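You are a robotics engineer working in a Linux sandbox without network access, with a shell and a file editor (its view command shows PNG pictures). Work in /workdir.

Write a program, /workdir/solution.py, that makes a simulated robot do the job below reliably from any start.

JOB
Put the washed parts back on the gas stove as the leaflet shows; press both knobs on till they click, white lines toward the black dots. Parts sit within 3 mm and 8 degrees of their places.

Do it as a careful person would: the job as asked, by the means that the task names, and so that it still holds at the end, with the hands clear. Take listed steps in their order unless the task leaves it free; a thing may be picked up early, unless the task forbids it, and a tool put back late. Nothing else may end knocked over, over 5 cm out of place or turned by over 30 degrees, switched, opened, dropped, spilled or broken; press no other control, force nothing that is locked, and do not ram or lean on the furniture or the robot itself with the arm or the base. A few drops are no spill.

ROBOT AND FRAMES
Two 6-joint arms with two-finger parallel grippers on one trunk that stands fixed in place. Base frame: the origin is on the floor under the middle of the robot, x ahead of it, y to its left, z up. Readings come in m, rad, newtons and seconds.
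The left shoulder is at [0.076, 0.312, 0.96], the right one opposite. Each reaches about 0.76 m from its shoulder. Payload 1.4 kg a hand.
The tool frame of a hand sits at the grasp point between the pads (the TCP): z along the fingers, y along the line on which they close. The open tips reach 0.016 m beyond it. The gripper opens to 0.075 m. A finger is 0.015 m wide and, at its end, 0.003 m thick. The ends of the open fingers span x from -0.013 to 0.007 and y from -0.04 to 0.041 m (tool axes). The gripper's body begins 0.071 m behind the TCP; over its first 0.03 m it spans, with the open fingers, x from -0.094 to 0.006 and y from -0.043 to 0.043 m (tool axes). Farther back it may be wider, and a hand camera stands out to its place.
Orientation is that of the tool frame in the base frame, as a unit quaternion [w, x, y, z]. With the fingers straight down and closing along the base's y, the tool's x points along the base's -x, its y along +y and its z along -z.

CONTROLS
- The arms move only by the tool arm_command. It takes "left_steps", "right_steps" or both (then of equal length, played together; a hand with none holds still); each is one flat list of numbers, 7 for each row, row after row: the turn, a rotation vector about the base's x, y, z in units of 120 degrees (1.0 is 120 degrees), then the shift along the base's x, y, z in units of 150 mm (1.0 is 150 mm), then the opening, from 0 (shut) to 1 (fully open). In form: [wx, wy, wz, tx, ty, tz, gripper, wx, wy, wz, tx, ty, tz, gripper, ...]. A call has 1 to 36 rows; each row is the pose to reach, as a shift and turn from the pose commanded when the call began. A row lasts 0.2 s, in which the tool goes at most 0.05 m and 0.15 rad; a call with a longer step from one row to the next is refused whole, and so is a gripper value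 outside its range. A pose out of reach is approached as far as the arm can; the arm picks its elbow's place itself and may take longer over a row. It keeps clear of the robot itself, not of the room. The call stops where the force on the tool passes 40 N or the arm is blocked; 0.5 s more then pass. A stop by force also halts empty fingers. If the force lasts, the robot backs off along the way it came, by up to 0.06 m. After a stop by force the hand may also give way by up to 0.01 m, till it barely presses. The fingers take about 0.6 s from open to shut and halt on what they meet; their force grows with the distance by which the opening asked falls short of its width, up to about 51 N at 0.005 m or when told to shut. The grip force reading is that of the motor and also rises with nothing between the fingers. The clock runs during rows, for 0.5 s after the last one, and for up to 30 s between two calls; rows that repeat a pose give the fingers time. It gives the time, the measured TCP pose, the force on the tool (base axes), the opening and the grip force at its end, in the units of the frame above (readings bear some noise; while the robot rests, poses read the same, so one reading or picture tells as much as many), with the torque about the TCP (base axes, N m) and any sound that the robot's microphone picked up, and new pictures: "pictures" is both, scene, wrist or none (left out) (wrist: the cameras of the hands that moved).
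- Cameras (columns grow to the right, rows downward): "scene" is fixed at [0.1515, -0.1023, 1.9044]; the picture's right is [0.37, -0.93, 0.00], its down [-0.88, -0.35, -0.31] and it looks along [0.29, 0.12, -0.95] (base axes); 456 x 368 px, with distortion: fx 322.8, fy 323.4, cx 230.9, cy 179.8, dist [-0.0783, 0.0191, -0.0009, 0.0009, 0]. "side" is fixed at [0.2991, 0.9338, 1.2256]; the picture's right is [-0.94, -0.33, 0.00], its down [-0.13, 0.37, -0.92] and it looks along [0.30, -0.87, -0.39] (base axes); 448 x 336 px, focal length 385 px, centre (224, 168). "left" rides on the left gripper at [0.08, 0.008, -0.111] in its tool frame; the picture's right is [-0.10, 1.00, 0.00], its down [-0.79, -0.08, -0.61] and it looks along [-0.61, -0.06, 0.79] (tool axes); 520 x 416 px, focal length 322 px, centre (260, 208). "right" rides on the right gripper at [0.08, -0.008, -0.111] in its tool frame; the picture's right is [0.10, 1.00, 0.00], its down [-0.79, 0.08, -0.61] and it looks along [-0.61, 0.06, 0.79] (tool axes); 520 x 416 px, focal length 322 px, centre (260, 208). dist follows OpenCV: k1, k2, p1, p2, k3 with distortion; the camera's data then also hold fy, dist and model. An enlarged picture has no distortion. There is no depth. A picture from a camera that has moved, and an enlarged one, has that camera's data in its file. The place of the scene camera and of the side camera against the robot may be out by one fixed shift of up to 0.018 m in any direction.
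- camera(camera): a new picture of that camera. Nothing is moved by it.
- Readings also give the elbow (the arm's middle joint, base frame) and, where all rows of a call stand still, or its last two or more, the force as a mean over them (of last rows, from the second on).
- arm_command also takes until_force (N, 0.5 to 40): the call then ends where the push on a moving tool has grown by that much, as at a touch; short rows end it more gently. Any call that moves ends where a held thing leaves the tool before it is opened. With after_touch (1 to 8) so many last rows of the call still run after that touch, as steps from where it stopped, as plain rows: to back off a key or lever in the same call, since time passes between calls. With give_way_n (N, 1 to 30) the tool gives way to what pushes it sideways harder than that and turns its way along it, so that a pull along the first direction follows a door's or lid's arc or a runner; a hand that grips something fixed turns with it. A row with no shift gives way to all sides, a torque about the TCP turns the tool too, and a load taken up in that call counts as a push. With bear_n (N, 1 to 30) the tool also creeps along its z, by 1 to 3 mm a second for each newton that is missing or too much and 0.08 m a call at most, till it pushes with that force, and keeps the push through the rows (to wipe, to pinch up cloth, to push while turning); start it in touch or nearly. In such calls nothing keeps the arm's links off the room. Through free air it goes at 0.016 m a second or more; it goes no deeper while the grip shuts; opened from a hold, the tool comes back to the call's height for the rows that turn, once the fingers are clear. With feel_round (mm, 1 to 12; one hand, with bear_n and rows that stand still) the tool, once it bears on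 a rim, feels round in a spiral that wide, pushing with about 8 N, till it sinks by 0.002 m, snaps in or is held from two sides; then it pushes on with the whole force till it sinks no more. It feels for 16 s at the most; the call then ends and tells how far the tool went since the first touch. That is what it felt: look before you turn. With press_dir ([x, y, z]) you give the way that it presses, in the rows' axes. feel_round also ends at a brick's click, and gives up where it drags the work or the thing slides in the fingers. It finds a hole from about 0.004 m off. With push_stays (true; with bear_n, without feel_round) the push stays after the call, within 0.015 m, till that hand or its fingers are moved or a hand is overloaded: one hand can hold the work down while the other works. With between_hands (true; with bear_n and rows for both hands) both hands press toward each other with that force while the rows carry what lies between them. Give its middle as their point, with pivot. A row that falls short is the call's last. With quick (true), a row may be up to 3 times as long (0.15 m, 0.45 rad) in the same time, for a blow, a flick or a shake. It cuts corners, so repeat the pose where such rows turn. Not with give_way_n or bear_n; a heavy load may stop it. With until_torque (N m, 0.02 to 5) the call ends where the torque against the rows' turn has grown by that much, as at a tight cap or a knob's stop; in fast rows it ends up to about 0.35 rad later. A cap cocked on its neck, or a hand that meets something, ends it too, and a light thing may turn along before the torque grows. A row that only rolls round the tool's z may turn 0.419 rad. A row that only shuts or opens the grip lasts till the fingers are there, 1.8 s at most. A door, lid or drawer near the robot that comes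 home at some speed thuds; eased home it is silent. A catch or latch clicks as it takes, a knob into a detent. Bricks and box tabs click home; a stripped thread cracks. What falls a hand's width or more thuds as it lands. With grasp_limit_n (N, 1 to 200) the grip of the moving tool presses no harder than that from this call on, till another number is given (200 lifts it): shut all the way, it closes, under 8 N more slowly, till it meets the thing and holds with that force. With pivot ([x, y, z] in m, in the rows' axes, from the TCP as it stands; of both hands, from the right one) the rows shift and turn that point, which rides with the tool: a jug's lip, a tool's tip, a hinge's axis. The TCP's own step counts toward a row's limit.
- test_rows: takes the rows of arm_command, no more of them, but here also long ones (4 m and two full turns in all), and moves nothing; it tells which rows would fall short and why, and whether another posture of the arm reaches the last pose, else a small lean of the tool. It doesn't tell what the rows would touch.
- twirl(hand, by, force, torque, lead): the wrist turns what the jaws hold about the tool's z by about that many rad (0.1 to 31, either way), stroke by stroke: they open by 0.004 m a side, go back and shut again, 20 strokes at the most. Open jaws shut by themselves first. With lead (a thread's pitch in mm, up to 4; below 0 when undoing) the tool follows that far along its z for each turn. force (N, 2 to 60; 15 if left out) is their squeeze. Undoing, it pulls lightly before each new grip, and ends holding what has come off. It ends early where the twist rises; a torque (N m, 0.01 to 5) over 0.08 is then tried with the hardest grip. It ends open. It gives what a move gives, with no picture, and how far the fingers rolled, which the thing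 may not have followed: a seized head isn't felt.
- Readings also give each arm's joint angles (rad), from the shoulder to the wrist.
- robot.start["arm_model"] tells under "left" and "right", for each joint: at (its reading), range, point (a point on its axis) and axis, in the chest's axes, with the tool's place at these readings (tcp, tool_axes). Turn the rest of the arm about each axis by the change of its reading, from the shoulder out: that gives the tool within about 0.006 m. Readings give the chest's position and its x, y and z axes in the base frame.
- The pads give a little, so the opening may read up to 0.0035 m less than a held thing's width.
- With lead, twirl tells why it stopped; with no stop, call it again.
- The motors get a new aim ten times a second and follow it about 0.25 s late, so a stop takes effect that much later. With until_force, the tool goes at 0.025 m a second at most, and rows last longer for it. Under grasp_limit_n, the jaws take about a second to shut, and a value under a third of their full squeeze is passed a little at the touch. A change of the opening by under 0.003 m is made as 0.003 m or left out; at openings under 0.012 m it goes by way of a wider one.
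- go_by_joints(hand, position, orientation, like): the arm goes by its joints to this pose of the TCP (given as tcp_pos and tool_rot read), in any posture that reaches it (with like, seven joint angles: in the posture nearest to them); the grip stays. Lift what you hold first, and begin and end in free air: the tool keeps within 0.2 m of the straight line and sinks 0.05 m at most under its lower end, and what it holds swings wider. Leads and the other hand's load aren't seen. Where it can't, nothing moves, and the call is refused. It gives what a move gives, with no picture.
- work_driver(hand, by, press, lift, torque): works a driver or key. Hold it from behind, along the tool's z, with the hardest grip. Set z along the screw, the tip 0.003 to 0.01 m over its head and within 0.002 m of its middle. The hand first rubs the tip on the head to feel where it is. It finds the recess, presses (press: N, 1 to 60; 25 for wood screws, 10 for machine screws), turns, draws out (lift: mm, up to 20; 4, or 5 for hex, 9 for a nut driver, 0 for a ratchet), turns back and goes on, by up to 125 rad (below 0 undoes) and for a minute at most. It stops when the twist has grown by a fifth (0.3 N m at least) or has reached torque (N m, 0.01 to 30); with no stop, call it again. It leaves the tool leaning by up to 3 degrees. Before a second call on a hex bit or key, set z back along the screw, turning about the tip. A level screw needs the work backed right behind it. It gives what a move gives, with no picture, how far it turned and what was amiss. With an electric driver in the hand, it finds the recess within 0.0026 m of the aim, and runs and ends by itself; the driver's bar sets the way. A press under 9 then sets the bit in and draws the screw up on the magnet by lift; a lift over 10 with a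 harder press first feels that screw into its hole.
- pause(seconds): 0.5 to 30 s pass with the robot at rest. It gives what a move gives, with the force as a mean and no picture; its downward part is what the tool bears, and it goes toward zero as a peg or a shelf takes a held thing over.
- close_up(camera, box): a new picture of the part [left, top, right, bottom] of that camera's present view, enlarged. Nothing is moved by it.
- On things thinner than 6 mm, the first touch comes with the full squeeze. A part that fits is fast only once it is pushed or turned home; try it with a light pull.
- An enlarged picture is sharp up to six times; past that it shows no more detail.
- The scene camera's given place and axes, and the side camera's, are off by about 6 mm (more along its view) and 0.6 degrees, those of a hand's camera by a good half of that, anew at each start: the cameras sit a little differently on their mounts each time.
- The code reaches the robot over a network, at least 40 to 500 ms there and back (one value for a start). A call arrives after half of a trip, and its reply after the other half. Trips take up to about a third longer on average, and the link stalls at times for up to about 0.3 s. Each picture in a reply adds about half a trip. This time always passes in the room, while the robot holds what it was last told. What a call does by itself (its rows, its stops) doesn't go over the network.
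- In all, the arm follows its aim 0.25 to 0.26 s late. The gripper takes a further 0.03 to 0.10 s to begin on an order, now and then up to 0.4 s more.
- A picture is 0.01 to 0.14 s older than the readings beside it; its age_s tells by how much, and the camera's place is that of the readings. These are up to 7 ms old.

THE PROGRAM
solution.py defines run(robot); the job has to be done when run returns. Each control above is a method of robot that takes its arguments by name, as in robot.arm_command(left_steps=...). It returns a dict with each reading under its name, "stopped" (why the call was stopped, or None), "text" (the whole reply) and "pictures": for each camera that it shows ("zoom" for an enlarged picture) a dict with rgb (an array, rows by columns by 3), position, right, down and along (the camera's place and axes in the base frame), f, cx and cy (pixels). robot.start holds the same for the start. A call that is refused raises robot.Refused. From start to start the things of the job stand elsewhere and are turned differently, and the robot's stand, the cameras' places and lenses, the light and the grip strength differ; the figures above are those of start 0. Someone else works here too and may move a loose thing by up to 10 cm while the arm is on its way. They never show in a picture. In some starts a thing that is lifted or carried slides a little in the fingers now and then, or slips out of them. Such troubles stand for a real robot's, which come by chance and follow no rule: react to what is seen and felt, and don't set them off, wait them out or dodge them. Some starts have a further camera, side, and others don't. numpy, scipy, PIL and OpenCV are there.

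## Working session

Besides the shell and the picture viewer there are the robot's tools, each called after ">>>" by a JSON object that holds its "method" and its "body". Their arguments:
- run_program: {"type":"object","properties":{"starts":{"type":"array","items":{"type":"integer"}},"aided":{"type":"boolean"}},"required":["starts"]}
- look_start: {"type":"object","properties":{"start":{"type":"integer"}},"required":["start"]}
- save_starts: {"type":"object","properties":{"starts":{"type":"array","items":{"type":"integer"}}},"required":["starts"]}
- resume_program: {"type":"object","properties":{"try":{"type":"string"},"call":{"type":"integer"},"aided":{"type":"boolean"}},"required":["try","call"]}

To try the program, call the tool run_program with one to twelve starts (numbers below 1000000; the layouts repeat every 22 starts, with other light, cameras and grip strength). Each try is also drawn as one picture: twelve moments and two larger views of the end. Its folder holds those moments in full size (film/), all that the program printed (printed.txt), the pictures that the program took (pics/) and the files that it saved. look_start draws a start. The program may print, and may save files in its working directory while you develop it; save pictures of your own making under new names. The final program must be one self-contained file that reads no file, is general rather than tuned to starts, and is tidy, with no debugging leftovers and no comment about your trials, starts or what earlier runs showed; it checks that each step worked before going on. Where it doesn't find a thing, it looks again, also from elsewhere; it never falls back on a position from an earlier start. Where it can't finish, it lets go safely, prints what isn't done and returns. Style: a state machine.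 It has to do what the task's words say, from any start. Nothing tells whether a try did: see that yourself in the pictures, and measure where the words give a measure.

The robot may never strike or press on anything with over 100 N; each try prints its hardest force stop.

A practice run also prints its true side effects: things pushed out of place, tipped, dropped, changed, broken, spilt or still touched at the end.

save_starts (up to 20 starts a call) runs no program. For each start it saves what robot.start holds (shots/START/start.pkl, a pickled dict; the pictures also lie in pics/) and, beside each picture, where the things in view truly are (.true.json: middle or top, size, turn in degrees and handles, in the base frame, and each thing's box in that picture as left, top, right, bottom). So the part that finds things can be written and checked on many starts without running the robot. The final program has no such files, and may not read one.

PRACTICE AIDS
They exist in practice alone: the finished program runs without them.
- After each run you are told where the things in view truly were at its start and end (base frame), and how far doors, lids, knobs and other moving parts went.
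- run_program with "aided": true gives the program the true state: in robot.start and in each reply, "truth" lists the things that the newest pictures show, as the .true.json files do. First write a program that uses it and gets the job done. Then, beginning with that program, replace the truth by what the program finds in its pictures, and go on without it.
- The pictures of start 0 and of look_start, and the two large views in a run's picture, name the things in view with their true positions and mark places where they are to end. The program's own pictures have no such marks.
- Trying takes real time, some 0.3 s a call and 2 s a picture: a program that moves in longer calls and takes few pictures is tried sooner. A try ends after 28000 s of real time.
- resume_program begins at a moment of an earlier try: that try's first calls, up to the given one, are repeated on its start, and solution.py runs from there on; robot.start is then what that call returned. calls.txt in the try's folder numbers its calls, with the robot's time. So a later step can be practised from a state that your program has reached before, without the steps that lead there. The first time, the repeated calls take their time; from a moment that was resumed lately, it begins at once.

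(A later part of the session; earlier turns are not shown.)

```bash
cd /workdir && cat src/f_arm.py
```

```text
# ---------------------------------------------------------------- the arms

class Posture:
    """The joints of an arm that put its tool at a pose, or at each pose of a stack."""
    UPPER_ARM, FOREARM, FULL_STRETCH = 0.264, np.hypot(0.245, 0.06), 0.506

    def __init__(self, base, T):
        self.base, self.tool = base, T
        x, y, z = (T[..., :3, k] for k in range(3))
        self.wrist = T[..., :3, 3] - 0.044 * x - 0.1663 * z
        away = self.wrist - base
        self.azimuth = np.arctan2(away[..., 1], away[..., 0])
        self.out = np.stack([np.cos(self.azimuth), np.sin(self.azimuth), 0 * self.azimuth], -1)
        self.across = np.cross(UP, self.out)
        self.side = np.arcsin(np.clip(np.sum(z * self.across, -1), -1, 1))
        self.pitch = np.arctan2(np.sum(z * self.out, -1), -z[..., 2])
        self.hinge = self.in_plane(self.pitch)
        self.roll = np.arctan2(np.sum(self.hinge * y, -1), -np.sum(self.hinge * x, -1))
        radial = np.hypot(away[..., 0], away[..., 1]) - 0.02 - 0.074 * np.sin(self.pitch)
        height = away[..., 2] + 0.074 * np.cos(self.pitch)
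        self.stretch = np.hypot(radial, height)
        self.rise = np.arctan2(height, radial)
        self.upper_rise = self.rise + self.corner(self.UPPER_ARM, self.FOREARM)
        self.bend = self.rise - self.corner(self.FOREARM, self.UPPER_ARM) - np.arctan2(0.06, 0.245) + np.pi / 2 - self.pitch

    def in_plane(self, rise):
        return np.cos(rise)[..., None] * self.out + np.sin(rise)[..., None] * UP

    def corner(self, near, far):
        return np.arccos(np.clip((near ** 2 + self.stretch ** 2 - far ** 2) / (2 * near * self.stretch), -1, 1))

    def strain(self):
        """Zero for an easy posture, about one for each limit that is near, infinite beyond one."""
        nearness = np.stack([(self.stretch - 0.45) / (self.FULL_STRETCH - 0.45), (0.26 - self.stretch) / 0.06,
                             (abs(self.roll) - 1.5) / 0.47, (abs(self.bend) - 1.2) / 0.22, (abs(self.side) - 0.6) / 0.6])
        return np.where(nearness.max(0) > 1, np.inf, np.sum(np.maximum(nearness, 0) ** 3, 0))

    def error_rates(self):
        """How the tool's true pose departs from the reading for each unit of each known kind of error."""
        tcp, R = self.tool[..., :3, 3], self.tool[..., :3, :3]
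        shoulder = self.base + 0.02 * self.out
        level = [0 * tcp + axis for axis in np.eye(3)]
        pitches = [shoulder, shoulder + self.UPPER_ARM * self.in_plane(self.upper_rise),
                   shoulder + self.stretch[..., None] * self.in_plane(self.rise)]
        loaded = [(point, self.across) for point in pitches] + [(self.wrist, self.hinge)]
        weight = tcp + R @ (-0.044, 0, -0.11)

        def swing(point, axis):
            return np.concatenate([np.cross(axis, tcp - point), axis], -1)

        def slide(axis):
            return np.concatenate([axis, 0 * axis], -1)

        rates = [swing(*joint) for joint in loaded + [(self.wrist, R[..., 2])]]
        rates += [swing(point, axis) * np.sum(np.cross(UP, weight - point) * axis, -1)[..., None] / 0.4 for point, axis in loaded]
        for point, axes in ((self.base, level), (tcp, [R[..., k] for k in range(3)]), (tcp, level)):
            rates += [slide(axis) for axis in axes] + [swing(point, axis) for axis in axes]
        return np.stack(rates, -1)


def wrist_rotation(azimuth, pitch, side, roll):
    return Rotation.from_euler("ZYX", [azimuth, -pitch, side]).as_matrix() @ np.diag([-1.0, 1.0, -1.0]) @ about_z(roll)


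def facing(position, heading, lean):
    """A tool pose with level jaws and fingers that lean toward the heading."""
    return pose(position, wrist_rotation(heading, lean, 0, 0))


class Calibration:
    """Learns from landmarks how an arm's true pose differs from its readings (a Kalman filter).

    The errors are offsets and sag of the joints, a shift and turn of the arm's base and of its tool,
    and play, which holds only until the arm has moved on.
    """
    PLAY = spread(1.0, 0.6, 0.15, 0.2)
    FIRST_DOUBT = np.diag(np.r_[np.array([1.2, 1.2, 2.5, 1.5, 1.5, 0.4, 0.4, 0.4, 0.4]) * DEG,
                                spread(20, 25, 1.5, 1.2), spread(3, 3, 0.5, 1.2), PLAY] ** 2)

    def __init__(self, base):
        self.base = base
        self.errors = np.r_[np.zeros(5), np.full(4, 0.5 * DEG), np.zeros(18)]
        self.doubt = self.FIRST_DOUBT.copy()

    def true(self, reading):
        return nudged(reading, Posture(self.base, reading).error_rates() @ self.errors)

    def reading(self, true, rounds=3):
        reading = true
        for _ in range(rounds):
            reading = nudged(true, -Posture(self.base, reading).error_rates() @ self.errors)
        return reading

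    def covariance(self, reading):
        rates = Posture(self.base, reading).error_rates()
        return rates @ self.doubt @ rates.T

    def distrust(self):
        self.doubt += 0.25 * self.FIRST_DOUBT

    def forget_play(self, distance):
        keep = np.r_[np.ones(21), np.full(6, np.exp(-distance / 0.15))]
        self.errors *= keep
        self.doubt *= np.outer(keep, keep)
        self.doubt[21:, 21:] += np.diag(self.PLAY ** 2) * (1 - keep[-1] ** 2)

    def learn(self, reading, true, noise):
        rates = Posture(self.base, reading).error_rates()
        gain = self.doubt @ rates.T @ np.linalg.inv(rates @ self.doubt @ rates.T + noise)
        self.errors += gain @ (difference(true, reading) - rates @ self.errors)
        self.doubt -= gain @ rates @ self.doubt
        self.doubt = (self.doubt + self.doubt.T) / 2


class Mishap(Exception):
    """A move did not end as it should: the arm was stopped, or what it held has gone."""

    def __init__(self, arm, why):
        super().__init__(why)
        self.arm = arm


class Arm:
    """One arm. Poses given to it and by it are true poses in the world, not readings."""
    ROW_SHIFT, ROW_TURN = 0.04, 0.13

    def __init__(self, robot, name):
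        self.robot, self.name = robot, name
        self.sign = 1 if name == "left" else -1
        self.base = np.array(robot.start["chest position"]) + (0.06, 0.3 * self.sign, 0)
        self.calibration = Calibration(self.base)
        self.reading = None
        self.clicked = False    # whether a click was heard since this was last cleared
        self.take(robot.start)
        self.command = self.reading
        self.opening = 75.0
        self.lens = View(robot.start["pictures"][name], inverse(self.reading))
        self.mount = np.eye(4)

    def take(self, reply):
        w, x, y, z = reply[f"{self.name}_tool_rot"]
        before, self.reading = self.reading, pose(reply[f"{self.name}_tcp_pos"], Rotation.from_quat([x, y, z, w]).as_matrix())
        if before is not None:
            step = difference(self.reading, before)
            self.calibration.forget_play(length(step[:3]) + 0.15 * length(step[3:]))
        self.reply = reply
        self.clicked |= any(sound in str(reply.get("heard")) for sound in ("snap", "click"))
        self.width = reply[f"{self.name}_grip_width"] / MM
        self.force = np.array(reply[f"{self.name}_contact_force"])

    @property
    def tool(self):
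        return self.calibration.true(self.reading)

    @property
    def lag(self):
        """How far the arm rests above its command: it grows as the hand presses down on something."""
        return self.reading[2, 3] - self.command[2, 3]

    @property
    def loaded(self):
        return self.opening == 0 and self.width > 2.5

    def strain(self, tools):
        return Posture(self.base, self.calibration.reading(tools, 1)).strain()

    # -- moving

    def play(self, commands, opening=None, **options):
        """Send poses as rows."""
        self.opening = self.opening if opening is None else opening
        while commands:
            rows = []
            for command in commands[:36]:
                step = difference(command, self.command)
                if length(step[3:]) > 2.0:
                    break
                rows.append([*step[3:] / (120 * DEG), *step[:3] / 0.15, min(self.opening / 75, 1.0)])
            try:
                self.take(self.robot.arm_command(**{f"{self.name}_steps": np.ravel(rows).tolist()}, **options))
            except self.robot.Refused as refusal:
                raise Mishap(self, str(refusal)) from refusal
            self.command, commands = commands[len(rows) - 1], commands[len(rows):]
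            if self.reply["stopped"]:
                self.command = self.reading
                raise Mishap(self, self.reply["stopped"])

    def allow_for_sag(self):
        """In free air: count further moves from where the arm has come to rest, if that is far from its command."""
        if length(difference(self.command, self.reading)[:3]) > 5 * MM:
            self.command = self.reading

    def rows(self, start, end, pace):
        step = difference(end, start)
        count = int(np.ceil(max(length(step[:3]) / pace, length(step[3:]) / self.ROW_TURN, 1)))
        return [blend(start, end, (k + 1) / count) for k in range(count)]

    def within_reach(self, reading):
        """The pose leaned and drawn back toward the shoulder as far as it has to be."""
        for _ in range(2):
            posture = Posture(self.base, reading)
            too_far = max(posture.stretch - Posture.FULL_STRETCH - 0.003, 0) / np.cos(posture.rise)
            reading = nudged(reading, np.r_[-too_far * posture.out, -max(posture.bend - 1.43, 0) * posture.across])
        return reading

    def move(self, *tools, pace=0.02, opening=None, **options):
        """Go through poses in straight lines, resting at each."""
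        commands = [self.command]
        for tool in tools:
            commands += self.rows(commands[-1], self.within_reach(self.calibration.reading(tool)), pace)
            commands.append(commands[-1])
        self.play(commands[1:], opening, **options)

    def nudge(self, step, pace=0.01):
        self.play(self.rows(self.command, nudged(self.command, step), pace))

    def miss(self, tool):
        """The step from where the hand rests to a pose."""
        return difference(self.calibration.reading(tool), self.reading)

    def settle(self, tool, tolerance, tries):
        """Correct the command until the soft joints really rest at the pose."""
        for _ in range(tries):
            miss = self.miss(tool)
            if length(miss[:3]) < tolerance and length(miss[3:]) < 0.6 * DEG:
                return
            self.nudge(miss)

    def sink(self, tool, tries):
        """Settle from above without turning back up, so that the joints' friction keeps its direction."""
        for _ in range(tries):
            miss = self.miss(tool)
            if length(miss[:2]) < 0.6 * MM and -1.5 * MM < miss[2] < 2 * MM and length(miss[3:]) < 0.5 * DEG:
                return
            miss[2] = np.clip(0.6 * miss[2], -6 * MM, 0) if miss[2] < 2 * MM else miss[2]
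            self.nudge(miss)
            self.trace("sink", tool)  #D
            if length(difference(self.command, self.reading)[:3]) > 13 * MM:
                raise Mishap(self, "something holds the hand back")

    def trace(self, what, goal):  #D
        print(f"      {what}", (difference(self.tool, goal) / spread(1, 1, 1, 1)).round(1), "lag", (difference(self.command, self.reading)[:3] / MM).round(1), "F", self.force.round())  #D
  #D
    def grip(self, opening, **options):
        self.play([self.command] * 2, opening, **options)

    def travel(self, goal, terrain, load=np.zeros((0, 3)), opening=None, **options):
        """Go to a pose in an arch over the terrain, with the points of what the hand carries."""
        points = np.vstack([hand_cloud(round(max(self.width, opening or 0))), load])
        ends = self.command, self.within_reach(self.calibration.reading(goal))
        angles = [np.array([p.azimuth, p.pitch, p.side, p.roll]) for p in (Posture(self.base, end) for end in ends)]
        run = ends[1][:3, 3] - ends[0][:3, 3]
        count = int(max(length(run) / 0.03, length(angles[1] - angles[0]) / 0.11)) + 2
        shares = np.linspace(0, 1, count)
        path = np.array([pose(ends[0][:3, 3] + s * run, wrist_rotation(*(angles[0] + s * (angles[1] - angles[0])))) for s in shares])
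        for _ in range(3):
            lifts = np.maximum(terrain.lift(apply(self.calibration.true(path), points)) + 12 * MM, 0)
            path[:, 2, 3] = arch(path[:, 2, 3] + lifts)
            path = np.array([self.within_reach(T) for T in path])
        commands = [self.command]
        for index, command in enumerate([*path, ends[1]]):
            gap = difference(command, commands[-1])
            if length(gap) > 1e-4:
                commands += self.rows(commands[-1], command, self.ROW_SHIFT)
                if index in (0, count - 1):
                    commands.append(command)
        self.play(commands[1:] + [ends[1]], opening, **options)
        self.allow_for_sag()

    # -- seeing

    def aim(self, views, screens=()):
        """Place pictures just taken by the hand's camera in the world, behind the hand and other screens."""
        tool = self.tool
        for view in views:
            view.camera = tool @ self.mount @ inverse(self.reading) @ view.reported
            view.screens = [(hand_screen(round(self.width)), tool, 1.5 * MM), *screens]
        return views

    def picture(self):
        return self.reply.get("pictures", {}).get(self.name) or self.robot.camera(camera=self.name)["pictures"][self.name]

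    def close_up(self, points):
        """An enlarged picture of the region that holds these points of the world."""
        lens = self.lens
        pixels = lens.project(apply(inverse(self.tool @ self.mount), points))
        half = lens.size / 2 * np.clip((np.ptp(pixels, axis=0) / lens.size).max(), 1 / 6, 1)
        middle = np.clip((pixels.min(0) + pixels.max(0)) / 2, half, lens.size - half)
        return self.robot.close_up(camera=self.name, box=np.r_[middle - half, middle + half].tolist())["pictures"]["zoom"]

    def learn(self, landmark, seen, covariance):
        """Take into account that a landmark of known pose was seen elsewhere."""
        tool = self.tool
        carry = lever(tool[:3, 3] - landmark[:3, 3])
        self.calibration.learn(self.reading, landmark @ inverse(seen) @ tool, carry @ covariance @ carry.T)

    def doubt_at(self, point):
        """Covariance of the pose in which the camera sees a thing at this point."""
        carry = lever(point - self.tool[:3, 3])
        return carry @ self.calibration.covariance(self.reading) @ carry.T

    def find_mount(self, pictures):
        """Learn how the camera really sits from where it sees the open fingers."""
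        fingers = finger_edges(round(self.width))
        views = [View(picture, inverse(self.reading)) for picture in pictures]
        starts = []
        for depth in (0.93, 0.965, 1.0, 1.035, 1.07):
            T = pose(views[0].eye * (1 - depth))
            starts += [pose(swung(T, views[0], shift)[:3, 3]) for _, shift in best_shifts(fingers, T, views[0], 10 * MM, 0.5 * MM)]
        fit = max((refine(fingers, T, views, spread(5, 5, 0.4, 0.4), np.eye(4), 1.5 * MM) for T in starts), key=lambda f: f.score)
        if fit.score > 0.45:
            self.mount = inverse(fit.pose)
        return fit.score > 0.45


def arch(heights):
    """The lowest profile without a dip that stays above the heights."""
    rising = np.maximum.accumulate(heights)
    falling = np.maximum.accumulate(heights[::-1])[::-1]
    return np.minimum(rising, falling)
```

```bash
cd /workdir && cat src/g_find.py
```

```text
# ---------------------------------------------------------------- finding things

WORK_AREA = (0.33, 0.87), (-0.74, 0.62)
SURVEY_SCALE = 900          # pixels per metre on the table


def survey_boxes(picture):
    """Overlapping parts of the scene camera's view that together cover the work area."""
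    view = View(picture)
    spots = lattice(*WORK_AREA, (TABLE_HEIGHT,), 0.03)
    local = (spots - view.eye) @ view.camera[:3, :3]
    pixels = cv2.projectPoints(local, np.zeros(3), np.zeros(3),
                               np.array([[view.focal, 0, view.centre[0]], [0, view.focal, view.centre[1]], [0, 0, 1]]),
                               np.array(picture.get("dist", np.zeros(5)), float))[0][:, 0]
    half = view.size / 2 * view.scale(spots.mean(0)) / SURVEY_SCALE
    middles = lattice(*zip(half, view.size - half), (0,), 6)[:, :2]
    covers = np.all(abs(middles[:, None] - pixels) < 0.9 * half, 2)
    left, worth, boxes = covers.any(0), 1 / np.maximum(covers.sum(0), 1), []
    while left.any():
        best = np.argmax(covers[:, left] @ worth[left] ** 2)
        left &= ~covers[best]
        boxes.append(np.r_[middles[best] - half, middles[best] + half].tolist())
    return boxes


def mosaic(pictures):
    """Enlarged pictures of one camera, joined into one that looks straight down."""
    tiles = [View(picture) for picture in pictures]
    eye, (xs, ys) = tiles[0].eye, WORK_AREA
    size = np.array([np.ptp(ys) + 0.04, np.ptp(xs) + 0.04]) * SURVEY_SCALE
    whole = View(dict(position=eye, right=(0, -1, 0), down=(-1, 0, 0), along=(0, 0, -1), f=SURVEY_SCALE * (eye[2] - TABLE_HEIGHT),
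                      cx=(ys[1] + 0.02 - eye[1]) * SURVEY_SCALE, cy=(xs[1] + 0.02 - eye[0]) * SURVEY_SCALE,
                      rgb=np.zeros((int(size[1]), int(size[0]), 3), np.float32)))
    grid = np.dstack(np.meshgrid(*map(np.arange, whole.size)))
    rays = np.dstack([(grid - whole.centre) / whole.focal, np.ones(grid.shape[:2])]) @ whole.camera[:3, :3].T
    total, weights = np.zeros_like(whole.rgb), np.full(grid.shape[:2], 1e-6, np.float32)
    for tile in tiles:
        pixels = tile.project(eye + rays).astype(np.float32)
        weight = np.clip(np.minimum(pixels, tile.size - 1 - pixels).min(2), 0, 60) ** 2
        logs = np.log(cv2.remap(tile.rgb, pixels, None, cv2.INTER_CUBIC) + np.float32(25))
        shared = (weight > 4) & (weights > 4)
        if shared.sum() > 500:
            logs += np.median(total[shared] / weights[shared, None] - logs[shared])
        total += logs * weight[..., None]
        weights += weight
    whole.rgb = np.where(weights[..., None] > 0.01, np.exp(total / weights[..., None]) - 25, 100).astype(np.float32)
    return whole


def at_height(T, view, z):
    """A pose slid along the camera's ray to a height."""
    ray = T[:3, 3] - view.eye
    return shifted(T, ray * (z - T[2, 3]) / ray[2])


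def matches(shape, guesses, view, reach, cell):
    """Each guess slid across the picture to where it fits best: (score, pose) pairs, the best first."""
    found = [(score, shifted(T, view.camera[:3, :2] @ shift / view.scale(T[:3, 3])))
             for T in guesses for score, shift in best_shifts(shape, T, view, reach, cell)]
    return sorted(found, key=lambda pair: -pair[0])


def find_stove(view):
    guesses = [pose((0.6, 0, TABLE_HEIGHT + STOVE_HEIGHT + dz), about_z(yaw * DEG))
               for yaw in range(-24, 25, 3) for dz in (-0.02, 0.02)]
    starts = [T for _, T in matches(STOVE, guesses, view, 0.35, 4 * MM)[:4]]
    return best_fit(STOVE, starts, [view], spread(20, 30, 0.01, 3), 8 * MM)


def follow_stove(stove, view):
    """Where the stove stands in a later picture from above, should it have been shoved."""
    guesses = [stove @ pose(rotation=about_z(yaw * DEG)) for yaw in range(-12, 13, 2)]
    starts = [at_height(T, view, stove[2, 3]) for _, T in matches(STOVE, guesses, view, 0.12, 3 * MM)[:2]]
    return best_fit(STOVE, [stove] + starts, [view], spread(20, 0.01, 0.01, 3), 5 * MM)


def refind_stove(stove, views, doubt):
    """Fit the stove in pictures from a camera whose pose is in doubt by this covariance."""
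    sigma, error = spread(20, 20, 4, 4), np.sqrt(np.trace(doubt[:3, :3]))
    fit = refine(STOVE, stove, views, sigma, window=np.clip(2 * error, 2.5 * MM, 8 * MM), rounds=12)
    if fit.score > 0.6 or (fit.score > 0.45 and error < 3 * MM):
        return fit
    steps = np.random.default_rng(0).multivariate_normal(np.zeros(6), doubt + np.diag(spread(2, 2, 0.5, 0.5) ** 2), 80)
    found = [(score, swung(T, views[0], shift)) for T in (nudged(stove, step) for step in steps)
             for score, shift in best_shifts(STOVE, T, views[0], np.clip(2 * error, 0.01, 0.05), 3 * MM)]
    starts = [refine(STOVE, T, views, sigma, window=10 * MM).pose for _, T in sorted(found, key=lambda pair: -pair[0])[:6]]
    return best_fit(STOVE, starts + [fit.pose], views, sigma, 5 * MM)


def find_boards(view, stove):
    """The best fitting board on each side of the stove."""
    boards = []
    for side in (1, -1):
        middle = apply(stove, (-0.04, 0.335 * side, BOARD_HEIGHT - STOVE_HEIGHT))
        guesses = [pose(middle, about_z(yaw_of(stove) + yaw * DEG)) for yaw in range(-30, 31, 2)]
        starts = [T for _, T in matches(BOARD_EDGES, guesses, view, 0.12, 3 * MM)[:5]]
        boards.append(best_fit(BOARD_EDGES, starts, [view], spread(10, 1, 0.01, 3), 6 * MM))
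    return boards


def stances(kind, spot, tilts):
    """The ways in which a part may rest on a spot of the ground, tipped to any side by the tilts."""
    tips = [turn(tilt * DEG * np.array([np.cos(a), np.sin(a), 0])) for tilt in tilts
            for a in np.linspace(0, 2 * np.pi, int(1 + 22 * np.sin(tilt * DEG)), endpoint=False)]
    turns = [R @ about_z(yaw * DEG) for R in tips for yaw in (range(0, 180, 20) if kind is KNOB else (0,))]
    return [pose(spot - np.r_[(R @ kind.middle)[:2], (kind.core.sparse_cloud @ R.T)[:, 2].min()], R) for R in turns]


def white_line_ahead(view, T):
    """Above zero where the knob's fin is brighter at its front end than at its back."""
    ahead, behind = (np.median(view.colours(apply(T, lattice(xs, (-1, 1), (24,)) * MM))) for xs in ((4, 15), (-15, -4)))
    return ahead - behind


def slots_high(kind, view, T):
    """Above zero where the dark slots in a crown's wall lie nearer to its top than to its bottom."""
    eye = apply(inverse(T), view.eye)
    angles = np.arctan2(eye[1], eye[0]) + np.linspace(-0.8, 0.8, 160)
    stripes = []
    for z in (12.3 * MM, 3.7 * MM):
        shades = view.colours(apply(T, np.c_[kind.radius * np.cos(angles), kind.radius * np.sin(angles), z + 0 * angles]))[:, :1]
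        stripes.append(np.mean(abs(shades - cv2.blur(shades, (1, 31)))))
    return np.log(stripes[0] / stripes[1])


def colour_fits(kind, view, T):
    """Whether the picture shows brass if, and only if, the part is a crown."""
    a = np.arange(24) * np.pi / 12
    radius = 0.8 * kind.core.cloud[:, 0].max()
    red, _, blue = np.median(view.colours(apply(T, np.c_[radius * np.cos(a), radius * np.sin(a), 5 * MM + 0 * a])), 0)
    warmth = red - blue + 0.6 * max(red - 5.0, 0)    # glare bleaches the colour
    return warmth > 0.5 or blue > 5.3 if kind in CROWNS else warmth < 0.68


def right_way_up(kind, fit, view, sigma):
    """A fit of a disc, turned over if it looks more like that."""
    over = refine(kind.shape, fit.pose @ pose(UP * (16 if kind in CROWNS else 6.5) * MM, turn([np.pi, 0, 0])), [view], sigma, window=1.5 * MM)
    upper, lower = sorted((fit, over), key=lambda f: tilt_of(f.pose))
    return lower if (slots_high(kind, view, upper.pose) < -0.3 if kind in CROWNS else lower.merit > upper.merit + 5) else upper


def with_yaw(kind, fit, view, sigma):
    """From a fit of a part's core, the fit of the whole part at its best yaw."""
    if not kind.period:
        return fit
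    yaws = (0, 180) if kind is KNOB else range(0, 360, 6)
    guesses = [fit.pose @ pose(rotation=about_z(yaw * DEG)) for yaw in yaws]
    if kind is KNOB:
        fits = [refine(kind.shape, T, [view], sigma, window=1.5 * MM) for T in guesses]
        return max(fits, key=lambda f: f.merit + 30 * white_line_ahead(view, f.pose))
    guesses.sort(key=lambda T: -refine(kind.shape, T, [view], sigma, rounds=1, window=2.5 * MM).merit)
    return best_fit(kind.shape, guesses[:4], [view], sigma, 2.5 * MM)


def mirrored(kind, T, view):
    """A disc tipped the other way about the line of sight, where it looks much the same."""
    top = apply(T, UP * kind.shape.cloud[:, 2].max())
    R = turn(np.pi * (top - view.eye) / length(top - view.eye))
    return pose(top - R @ top, R) @ T


def recognise(kind, view, guesses, reach, sigma, effort=7):
    """The best fit of a small part near the guesses, marked down if its colour is wrong."""
    starts = [T for _, T in matches(kind.core, guesses, view, reach, 1.5 * MM)[:effort ** 2]]
    fit = best_fit(kind.core, starts, [view], sigma, 3 * MM)
    if not kind.period:
        fit = max(fit, refine(kind.core, mirrored(kind, fit.pose, view), [view], sigma, window=2 * MM), key=lambda f: f.credit)
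    fit = with_yaw(kind, polish(kind.core, fit, [view], sigma, np.minimum(spread(3, 5, 7, 5), 1.2 * sigma), 3 * effort), view, sigma)
    return fit if colour_fits(kind, view, fit.pose) else Fit(fit.pose, fit.score / 2, fit.merit / 3)


def track(kind, view, guess, sigma):
    """Fit a part whose pose is known within sigma."""
    starts = [guess] + [swung(guess, view, shift) for _, shift in best_shifts(kind.shape, guess, view, 3 * sigma[0], MM, 2)]
    fit = best_fit(kind.shape, starts, [view], sigma, 2.5 * MM, guess)
    return polish(kind.shape, fit, [view], sigma, 0.7 * sigma, 10, guess)


def peaks(scores, least, gap):
    """The pixels of a map's peaks, the highest first."""
    while True:
        _, score, _, at = cv2.minMaxLoc(scores)
        if score < least:
            return
        cv2.circle(scores, at, gap, 0.0, -1)
        yield np.array(at, float)


def round_spots(view, level):
    """Pixels at which a picture that looks straight down shows something like a circle."""
    directions = view.field(2)
    scores = np.zeros(directions.shape[:2], np.float32)
    for radius in np.arange(11, 35, 1.5) * MM * view.scale(np.array([*view.eye[:2], level])) / 2:
        v, u = np.mgrid[-20:21, -20:21]
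        ring, angle = np.exp(-2 * (np.hypot(u, v) - radius) ** 2), 2 * np.arctan2(v, u)
        match = sum(cv2.filter2D(directions[..., k], -1, ring * wave(angle) / ring.sum()) for k, wave in enumerate((np.cos, np.sin)))
        scores = np.maximum(scores, match)
    return [2 * pixel for pixel in peaks(scores, 0.15, 7)]


def changed_spots(view, before, explained):
    """Pixels at which a picture differs most from an earlier one, other than round the explained points."""
    change = cv2.GaussianBlur(np.log(view.rgb + 25) - np.log(before.rgb + 25), (0, 0), 1.5)
    change = abs(change - np.median(change, (0, 1))).max(2)
    for pixel in view.project(explained):
        cv2.circle(change, tuple(np.rint(pixel).astype(int).tolist()), 7, 0.0, -1)
    return list(peaks(cv2.GaussianBlur(change, (0, 0), 8), 0.15, 35))


def find_supports(view, spots, reach):
    """Fits of a pan support round the spots, in a picture that looks straight down."""
    fits = []
    for spot in spots:
        guesses = [pose(spot, about_z(yaw * DEG)) for yaw in range(0, 90, 3)]
        fits += [(SUPPORT, fit_support(T, [view], 6 * MM)) for _, T in matches(SUPPORT.shape, guesses, view, reach, 3 * MM)[:3]]
    return fits


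def grounded(kind, T, view, ground):
    """A pose slid along the camera's ray until the part rests on the ground."""
    return at_height(T, view, T[2, 3] - ground.drop(apply(T, kind.shape.sparse_cloud)))


def find_small_parts(view, kinds, spots):
    """Fits of each kind at each spot, as (kind, fit) pairs. A spot that is well explained is done with."""
    found = []
    for spot in spots:
        if not any(fit.merit > 110 and flat_distance(fit.pose[:3, 3], spot) < kind.radius for kind, fit in found):
            found += [(kind, recognise(kind, view, stances(kind, spot, (0, 30) if kind is KNOB else (0, 25, 50)),
                                       10 * MM, spread(5, 2, 6, 10), 3 if kind is KNOB else 2)) for kind in kinds]
    return found


def claim_one_thing(kind, T, other, other_pose):
    """Whether two parts at these poses would be the same thing in a picture from above."""
    return (kind is SUPPORT) == (other is SUPPORT) and flat_distance(T[:3, 3], other_pose[:3, 3]) < (0.1 if kind is SUPPORT else 0.033)


def share_out(found, wanted):
    """The best fits that claim no thing twice, for a list of wanted kinds."""
    chosen, wanted = [], list(wanted)
    for kind, fit in sorted(found, key=lambda pair: -pair[1].merit):
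        taken = any(claim_one_thing(kind, fit.pose, other, its.pose) for other, its in chosen)
        if kind in wanted and not taken and fit.merit > 35 and fit.score > 0.4:
            wanted.remove(kind)
            chosen.append((kind, fit))
    return chosen


def fit_support(guess, views, reach):
    """Fit a pan support, whose thin bars can hold a fit one edge off, from many starts."""
    sigma = spread(8, 5, 4, 4)
    tips = [np.array([0, 0, 0, x, y, z]) * DEG for x, y, z in itertools.product((-4, 0, 4), (-4, 0, 4), (-2, 0, 2))]
    starts = [T for _, T in matches(SUPPORT.shape, [nudged(guess, tip) for tip in tips], views[0], reach, 2 * MM)[:5]]
    fit = best_fit(SUPPORT.shape, starts, views, sigma, 4 * MM, guess)
    return polish(SUPPORT.shape, fit, views, sigma, spread(3, 3, 2, 1.5), 12, guess)
```

```bash
cd /workdir && cat src/h_plan.py; cat dev/spy.py dev/log.py
```

```text
# ---------------------------------------------------------------- what is where

@dataclass(eq=False)
class Part:
    kind: Kind
    burner: int                 # 1 for the left one, -1 for the right one
    pose: np.ndarray = None     # None while it is in the hand or not found
    seated: bool = False
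    clicked: bool = False
    tries: int = 0
    lost_at: list = field(default_factory=list)         # where it left the hand
    not_found_at: list = field(default_factory=list)    # where a hand went for it in vain

    @property
    def name(self):
        return f"{self.kind.name} of the {'left' if self.burner > 0 else 'right'} burner"

    @property
    def middle(self):
        return apply(self.pose, self.kind.middle)

    def ruled_out(self, spot):
        return sum(flat_distance(spot, tried) < 0.025 for tried in self.not_found_at) >= 2


class Table:
    """The stove, the boards and the parts, as far as they have been seen."""
    REST = np.array([-0.115, 0, 0])     # free space on the stove's top, where a part can change hands or grips

    def __init__(self, stove, boards):
        self.stove, self.boards = stove, boards
        self.level = stove[2, 3] - STOVE_HEIGHT
        self.parts = [Part(kind, burner) for step in LEAFLET for kind, burner in zip(step, (1, -1))]
        self.first_view = self.first_cloud = None

    def move_stove(self, stove):
        for part in self.parts:
            if part.seated:
                part.pose = stove @ inverse(self.stove) @ part.pose
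        self.stove = stove

    def seat(self, part):
        return self.stove @ pose(np.add(part.kind.seat, (0, part.burner * BURNER_Y * MM, 0)))

    def rest(self, part):
        return self.stove @ pose(self.REST - UP * part.kind.shape.cloud[:, 2].min())

    def in_place(self, part):
        miss = difference(part.pose, self.seat(part))
        askew = abs(wrap(yaw_of(part.pose) - yaw_of(self.stove), part.kind.period)) if part.kind.period else 0
        if part.kind is KNOB:
            return part.clicked and length(miss[:3]) < 8 * MM
        level = tilt_of(part.pose) < (1.8 if part.kind is SUPPORT else 4) * DEG
        return level and length(miss[:2]) < 7.5 * MM and miss[2] < 1.8 * MM and askew < 7 * DEG

    def beneath(self, part):
        """The parts that this one is stacked on."""
        stacked = part.kind in CROWNS + CAPS
        return [other for other in self.parts if stacked and other.seated and other.burner == part.burner]

    def ground(self):
        """The wide level faces on which a part may lie."""
        terrain = Terrain(self.level)
        terrain.add_slab(apply(self.stove, np.array(PLATE) * MM))
        for board in self.boards:
            terrain.add_slab(apply(board, np.array(BOARD) * MM))
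        return terrain

    def terrain(self, *without):
        terrain = self.ground()
        terrain.add_cloud(apply(self.stove, STOVE.cloud))
        for board in self.boards:
            terrain.add_slab(apply(board, np.array(SOCKET) * MM))
        for part in self.parts:
            if part.pose is not None and part not in without:
                terrain.add_cloud(apply(part.pose, part.kind.shape.cloud))
        return terrain

    def cloud(self, parts):
        return np.vstack([np.zeros((0, 3))] + [apply(part.pose, part.kind.shape.sparse_cloud) for part in parts if part.pose is not None])

    def unclaimed(self, spots):
        known = [part.middle for part in self.parts if part.pose is not None and part.kind is not SUPPORT]
        return [spot for spot in spots if all(flat_distance(spot, middle) > 0.03 for middle in known)]

    def locate(self, view):
        """Find all parts that are not seated in a picture from above; else give each its likeliest spot."""
        ground = self.ground()
        seated = [part for part in self.parts if part.seated]
        loose = [part for part in self.parts if not part.seated]

        def on_ground(pixel):
            floor = ground.under(view.on_level(pixel, self.level + 0.03))[2]
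            return view.on_level(pixel, floor + 0.018) - 0.018 * UP

        def beside_stove(spot):
            x, y, _ = apply(inverse(self.stove), spot)
            return -0.27 < x < 0.24 and abs(y) < 0.57 and (abs(y) > 0.2 or x < -0.15)

        def credible(kind, fit):
            mistaken = any(claim_one_thing(kind, fit.pose, part.kind, part.pose) for part in seated if kind not in CROWNS + CAPS
                           or part.kind in CAPS or (part.kind in CROWNS and kind in CROWNS))
            return not mistaken and not any(part.ruled_out(apply(fit.pose, kind.middle)) for part in loose if part.kind is kind)

        changes = []
        if self.first_view:
            explained = np.vstack([self.first_cloud, self.cloud(seated)])
            changes = [on_ground(pixel) for pixel in changed_spots(view, self.first_view, explained)[:6]]
        leads = changes + [ground.under(part.middle) for part in loose if part.pose is not None]
        leads += [spot for part in loose for spot in part.lost_at]
        rounds = [on_ground(pixel) for pixel in round_spots(view, self.level + 0.026)]
        rounds = [spot for spot in rounds if beside_stove(spot) or any(flat_distance(spot, lead) < 0.05 for lead in leads)][:30]
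        kinds = [part.kind for part in loose]
        found = find_small_parts(view, list(dict.fromkeys(kind for kind in kinds if kind is not SUPPORT)), rounds + leads)
        if SUPPORT in kinds:
            sides = [apply(self.stove, (0, 0.4 * side, BOARD_HEIGHT / 2 - STOVE_HEIGHT)) for side in (1, -1)]
            found += find_supports(view, sides, 0.2) + find_supports(view, [self.stove[:3, 3]] if seated else [], 0.22)
        for part in loose:
            part.pose = None
        chosen = share_out([pair for pair in found if credible(*pair)], kinds)
        for kind, fit in sorted(chosen, key=lambda pair: -pair[1].pose[1, 3]):
            free = [part for part in loose if part.kind is kind and part.pose is None]
            alone = sum(other is kind for other, _ in chosen) < len(free) == 2
            part = free[int(alone and fit.pose[1, 3] < self.stove[1, 3])]
            part.pose = grounded(kind, fit.pose, view, ground)
            print(f"  found {part.name} s{fit.score:.2f} m{fit.merit:.0f} t{tilt_of(fit.pose)/DEG:.0f}", (difference(part.pose, self.stove)[:3] / MM).round())  #D
        if self.first_view is None:
            self.first_view, self.first_cloud = view, self.cloud(loose)
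        for part in (part for part in loose if part.pose is None):
            spots = self.unclaimed(changes[:2]) + part.lost_at + self.unclaimed(leads + rounds)
            part.pose = next((stances(part.kind, spot, (0,))[0] for spot in spots if not part.ruled_out(spot)), None)
            print(f"  guessed {part.name}", None if part.pose is None else (difference(part.pose, self.stove)[:3] / MM).round())  #D


# ---------------------------------------------------------------- how to move a part

LEANS, HEADINGS = np.arange(-40, 71, 5), np.arange(0, 360, 10)
YAWS = np.array([pose(rotation=about_z(heading * DEG)) for heading in HEADINGS])
WRIST_TURNS = np.array([pose(rotation=wrist_rotation(0, *np.array(angles) * DEG))
                        for angles in itertools.product(range(-60, 81, 10), range(-60, 61, 15), range(-105, 106, 15))])
CHANGE_OF_HAND, CHANGE_OF_GRIP, TIPPING = 1.0, 2.5, 9.0     # costs of detours, in the units of an arm's strain


def backed(tools, distance):
    return tools @ pose((0, 0, -distance))


def tool_costs(arm, tools, opening, terrain, rise):
    """How awkward it is to open or shut the hand at each pose, with the way there and away."""
    costs = arm.strain(tools) + 0.3 * (arm.strain(shifted(tools, rise * UP)) + arm.strain(backed(tools, 0.04)))
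    fine = np.isfinite(costs)
    if fine.any():
        room = np.min([terrain.clearance(apply(backed(tools[fine], back), hand_cloud(round(opening))))
                       for back in (0, 0.012, 0.03)], 0)
        costs[fine] += np.where(room < -1.5 * MM, np.inf, 2 * np.maximum(1 - room / (6 * MM), 0) ** 2)
    return costs


@lru_cache(None)
def holds(grip, twist=(0, 0)):
    """Tool poses in a part's frame by lean and heading, and what each costs in itself."""
    tools = np.array([YAWS @ grip.tool(0, lean, twist) for lean in LEANS])
    costs = np.where(np.isin(HEADINGS, grip.headings), grip.cost, np.inf) + ((LEANS[:, None] - 15) / 40) ** 2
    return tools, costs + (twist != (0, 0)) * (0.7 + (length(twist) / 15) ** 2 / 2)


@dataclass
class Grasp:
    arm: Arm
    grip: Grip
    opening: float
    tool: np.ndarray            # where the open hand goes, in the part's frame
    shut: np.ndarray            # where it is in that frame once the part has followed the jaws
    cost: float


class Route:
    """Plans how a part gets to its seat: straight there, or by way of the rest on the stove's top."""

    def __init__(self, table, arms, part):
        self.table, self.arms, self.part, kind = table, arms, part, part.kind
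        self.origin = table.ground().under(part.middle)
        self.rise = kind.entry + 0.012
        self.places = {"seat": table.seat(part), "rest": table.rest(part)}
        self.around, self.around_seat = table.terrain(part), table.terrain(part, *table.beneath(part))
        self.costs = {(name, arm, grip): self.hold_costs(name, place, arm, grip, (0, 0))
                      for name, place in self.places.items() for arm in arms for grip in kind.grips}
        alike = HEADINGS % round(kind.period / DEG) == 0 if kind.period else HEADINGS >= 0
        self.remaining = {"seat": np.where(alike, 0, np.inf), "rest": np.full(len(HEADINGS), np.inf)}
        for _ in range(0 if kind is SUPPORT else 2):
            ways = [(self.costs["rest", arm, grip], self.onward(arm, grip) + holds(grip)[1]) for arm in arms for grip in kind.grips]
            self.remaining["rest"] = CHANGE_OF_GRIP + np.min([[(np.roll(there, -k, -1) + on).min() for k in range(len(HEADINGS))]
                                                              for there, on in ways], 0)

    def costs_at(self, name, arm, tools, opening):
        if name != "seat":
            return tool_costs(arm, tools, opening, self.around, self.rise)
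        too_flat = np.maximum(np.arccos(np.clip(-tools[:, 2, 2], -1, 1)) / DEG - self.part.kind.lean, 0)
        return tool_costs(arm, tools, opening, self.around_seat, self.rise) + (too_flat / 5) ** 2

    def hold_costs(self, name, place, arm, grip, twist):
        tools, own = holds(grip, twist)
        costs, allowed = own.copy(), np.isfinite(own)
        costs[allowed] = self.costs_at(name, arm, place @ tools[allowed], self.opening(grip, twist))
        return costs

    def opening(self, grip, twist):
        return min(75, grip.opening + 0.5 * length(twist))

    def onward(self, arm, grip):
        """For each hold, the cost of the best way on from there."""
        tools = holds(grip)[0]
        tipping = TIPPING + np.arccos(-tools[..., 2, 2]) / (10 * DEG)
        return np.min([tipping] + [np.roll(self.costs[name, arm, grip], -k, -1) + cost for name, costs in self.remaining.items()
                                   for k, cost in enumerate(costs)], 0)

    def best_grasp(self, present):
        """The best way to take the part where it lies now; None if it is out of reach."""
        best = None
        for arm, grip in itertools.product(self.arms, self.part.kind.grips):
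            onward = self.onward(arm, grip) + CHANGE_OF_HAND * (present not in (arm, None))
            for twist in ((0, 0), *grip.twists):
                tools, own = holds(grip, twist)
                if best is None or (own + onward).min() < best.cost:
                    total = self.hold_costs("origin", self.part.pose, arm, grip, twist) + own + onward
                    at = np.unravel_index(np.argmin(total), total.shape)
                    if total[at] < (best.cost if best else np.inf):
                        best = Grasp(arm, grip, self.opening(grip, twist), tools[at], holds(grip)[0][at], total[at])
        return best

    def release_costs(self, name, grasp, tools):
        return self.costs_at(name, grasp.arm, tools, grasp.grip.opening)

    def best_place(self, grasp, hold, names):
        """Where to put the part, now that it is held so: the place's name and the part's pose there."""
        options = []
        for name in names:
            costs = self.remaining[name] + self.release_costs(name, grasp, self.places[name] @ YAWS @ hold)
            options.append((costs.min(), name, self.places[name] @ YAWS[np.argmin(costs)]))
        cost, name, place = min(options, key=lambda option: option[0])
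        return (name, place) if np.isfinite(cost) else ("rest", self.most_upright(grasp, hold))

    def most_upright(self, grasp, hold):
        """A pose in which the part can be let go so that it tips as upright as this hold allows."""
        kind, options = self.part.kind, []
        for spot in [self.origin] + [apply(self.table.stove, Table.REST)] * (kind is not SUPPORT):
            azimuth = np.arctan2(*(spot - grasp.arm.base)[1::-1])
            places = pose(rotation=about_z(azimuth)) @ WRIST_TURNS @ inverse(hold)
            lowest = apply(places, kind.shape.sparse_cloud)[..., 2].min(1)
            places = shifted(places, spot - np.c_[apply(places, kind.middle[None])[:, 0, :2], lowest])
            costs = self.release_costs("rest", grasp, places @ hold) + (np.arccos(np.clip(places[:, 2, 2], -1, 1)) / (15 * DEG)) ** 2
            options.append((costs.min(), places[np.argmin(costs)]))
        cost, place = min(options, key=lambda option: option[0])
        return place if np.isfinite(cost) else None

import pickle, time as _time
np.set_printoptions(precision=4,suppress=True,linewidth=200)
class Spy:
    def __init__(s,robot):
        s.robot=robot; s.start=robot.start; s.Refused=robot.Refused; s.calls=[]; s.t0=_time.time(); s.wait=0
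    def __getattr__(s,name):
        f=getattr(s.robot,name)
        def g(**kw):
            t=_time.time(); r=f(**kw); s.wait+=_time.time()-t
            s.calls.append(dict(name=name,kw=kw,wall=_time.time()-t,reply={k:v for k,v in r.items() if k not in('pictures',)}))
            odd=[l for l in r['text'].split('\n') if not l.startswith(('left','right','t:','chest','stops so'))]
            if name=='arm_command' and odd: print('  !',len(s.calls),odd)
            return r
        return g
    def dump(s):
        pickle.dump(s.calls,open('calls.pkl','wb')); print('wall',round(_time.time()-s.t0),'waited',round(s.wait),'cpu',round(_time.process_time()))

import base64, zlib, builtins, traceback
_LOG=open('log.txt','w')
def print(*a): builtins.print(*a,file=_LOG,flush=True)
_U=spread(1,1,1,1)
def _fmt(v,n=1): return '['+' '.join(f'{x:.{n}f}' for x in v)+']'
class Dev(Job):
    stop_after=None
    def note(s,what,fit=None,ref=None,view=None,kind=None):
        n=len(s.robot.calls); txt=f'  #{n} {what}'
        if fit is not None:
            if fit.score: txt+=f' s{fit.score:.2f} m{fit.merit:.0f}'
            if ref is not None: txt+=' '+_fmt(difference(fit.pose,ref)/_U)
            if kind is not None: txt+=f' tilt{tilt_of(fit.pose)/DEG:.0f}'
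        print(txt)
        if view is not None:
            s.shots.append(dict(n=n,what=what,jpg=cv2.imencode('.png',view.rgb)[1],focal=view.focal,centre=view.centre,camera=view.camera,reported=view.reported,
              kind=kind.name if kind else None,pose=None if fit is None else fit.pose,ref=ref,tool=s.arm.tool,width=s.arm.width,stove=s.table.stove,hold=s.hold,part=s.table.parts.index(s.part) if s.part else -1,
              others=[p.pose for p in s.table.parts]))
    def overview(s):
        v=Job.overview(s); s.overviews.append(dict(n=len(s.robot.calls),png=cv2.imencode('.png',np.clip(v.rgb,0,255).round().astype(np.uint8))[1],camera=v.camera,focal=v.focal,centre=v.centre)); return v
    def snapshot(s,state):
        idx=lambda l,x: None if x is None or x not in l else list(l).index(x)
        t=s.table; g=s.grasp
        return dict(state=state.__name__,n=len(s.robot.calls),
          arms=[{k:v for k,v in a.__dict__.items() if k not in('robot','reply','lens','calibration')}|dict(cal=dict(a.calibration.__dict__),lens=(a.lens.camera,a.lens.focal,a.lens.centre,a.lens.size)) for a in s.arms],
          parked=[a in s.parked for a in s.arms],calibrated=[a in s.calibrated for a in s.arms],
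          table=t and dict(stove=t.stove,boards=t.boards,first_cloud=t.first_cloud,parts=[{k:v for k,v in p.__dict__.items() if k!='kind'} for p in t.parts]),
          part=t and idx(t.parts,s.part),arm=idx(s.arms,s.arm),
          grasp=g and s.part and g.grip in s.part.kind.grips and dict(g.__dict__,arm=idx(s.arms,g.arm),grip=idx(s.part.kind.grips,g.grip)),
          origin=s.route and s.route.origin,
          rest={k:v for k,v in s.__dict__.items() if k not in('robot','arms','parked','calibrated','table','part','arm','grasp','route','shots','snaps','overviews') and not callable(v)})
    def restore(s,robot,d):
        s.robot=robot; s.arms=[]
        for x in d['arms']:
            a=Arm.__new__(Arm); x=dict(x); cal=x.pop('cal'); lens=x.pop('lens'); a.__dict__.update(x); a.robot=robot; a.reply=robot.start
            a.calibration=Calibration(a.base); a.calibration.__dict__.update(cal); a.lens=View.__new__(View); a.lens.camera,a.lens.focal,a.lens.centre,a.lens.size=lens; s.arms.append(a)
        s.parked={a for a,p in zip(s.arms,d['parked']) if p}; s.calibrated={a for a,p in zip(s.arms,d['calibrated']) if p}
        s.table=Table(d['table']['stove'],d['table']['boards']); s.table.first_cloud=d['table']['first_cloud']
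        if d.get('first'): s.table.first_view=overview_view(d['first'])
        for p,x in zip(s.table.parts,d['table']['parts']): p.__dict__.update(x)
        s.part=None if d['part'] is None else s.table.parts[d['part']]; s.arm=None if d['arm'] is None else s.arms[d['arm']]
        g=d['grasp']; s.grasp=Grasp(**dict(g,arm=s.arms[g['arm']],grip=s.part.kind.grips[g['grip']])) if g else None
        s.__dict__.update(d['rest']); s.route=None
        if s.part:
            was=s.part.pose
            if was is None: s.part.pose=pose(d['origin'])
            s.route=Route(s.table,s.arms,s.part); s.part.pose=was
        robot.calls+=[None]*d['n']
        return getattr(s,d['state'])
    def go(s,state):
        s.shots=[]; s.snaps=[]; s.overviews=[]; events=[]
        try:
            while state:
                s.snaps.append(pickle.dumps(s.snapshot(state)))
                t=next((c['reply']['t'] for c in s.robot.calls[::-1] if c and 't' in c['reply']),0)
                name=state.__name__
                if name=='look': print('==',s.part.name,s.arm.name,f't{t:.0f}')
                extra=''
                if name in('approach','carry','align'):
                    H=s.grasp.tool if name=='approach' else s.hold
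                    extra=f' g{s.part.kind.grips.index(s.grasp.grip)} lean{np.arccos(-H[2,2])/DEG:.0f} w{s.arm.width:.1f} F{_fmt(s.arm.force,0)} '+(f'c{s.grasp.cost:.1f} tw{length(difference(s.grasp.tool,s.grasp.shut)[3:])/DEG:.0f}' if name=='approach' else s.place_name if name=='align' else '')
                if name in('retry','recover','let_go','start_afresh') or name=='survey' and s.table: events.append(f"{name[:3]}{s.table.parts.index(s.part) if s.part else ''}")
                print(f'#{len(s.robot.calls)} {name}{extra}')
                state=s.step(state)
                if state and s.stop_after and s.stop_after(state): break
        except Exception: print(traceback.format_exc()); builtins.print(traceback.format_exc()[-600:])
        finally:
            if s.table: builtins.print('seated',''.join('X' if p.seated else '.' for p in s.table.parts),'tries',''.join('%x'%p.tries for p in s.table.parts),*events[:25])
            s.robot.dump(); pickle.dump(dict(shots=s.shots,snaps=s.snaps,overviews=s.overviews),open('log.pkl','wb'))
def overview_view(o):
    v=View.__new__(View); v.rgb=cv2.imdecode(o['png'],1).astype(np.float32); v.focal=o['focal']; v.centre=o['centre']; v.camera=v.reported=o['camera']
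    v.size=np.array(v.rgb.shape[1::-1]); v._slopes={}; v._fields={}; v.screens=[]; return v
RESUME=None
def run(robot):
    robot=Spy(robot)
    if RESUME:
        job=Dev.__new__(Dev); job.go(job.restore(robot,pickle.loads(zlib.decompress(base64.b64decode(RESUME)))))
    else:
        job=Dev(robot); job.go(job.wake)
```

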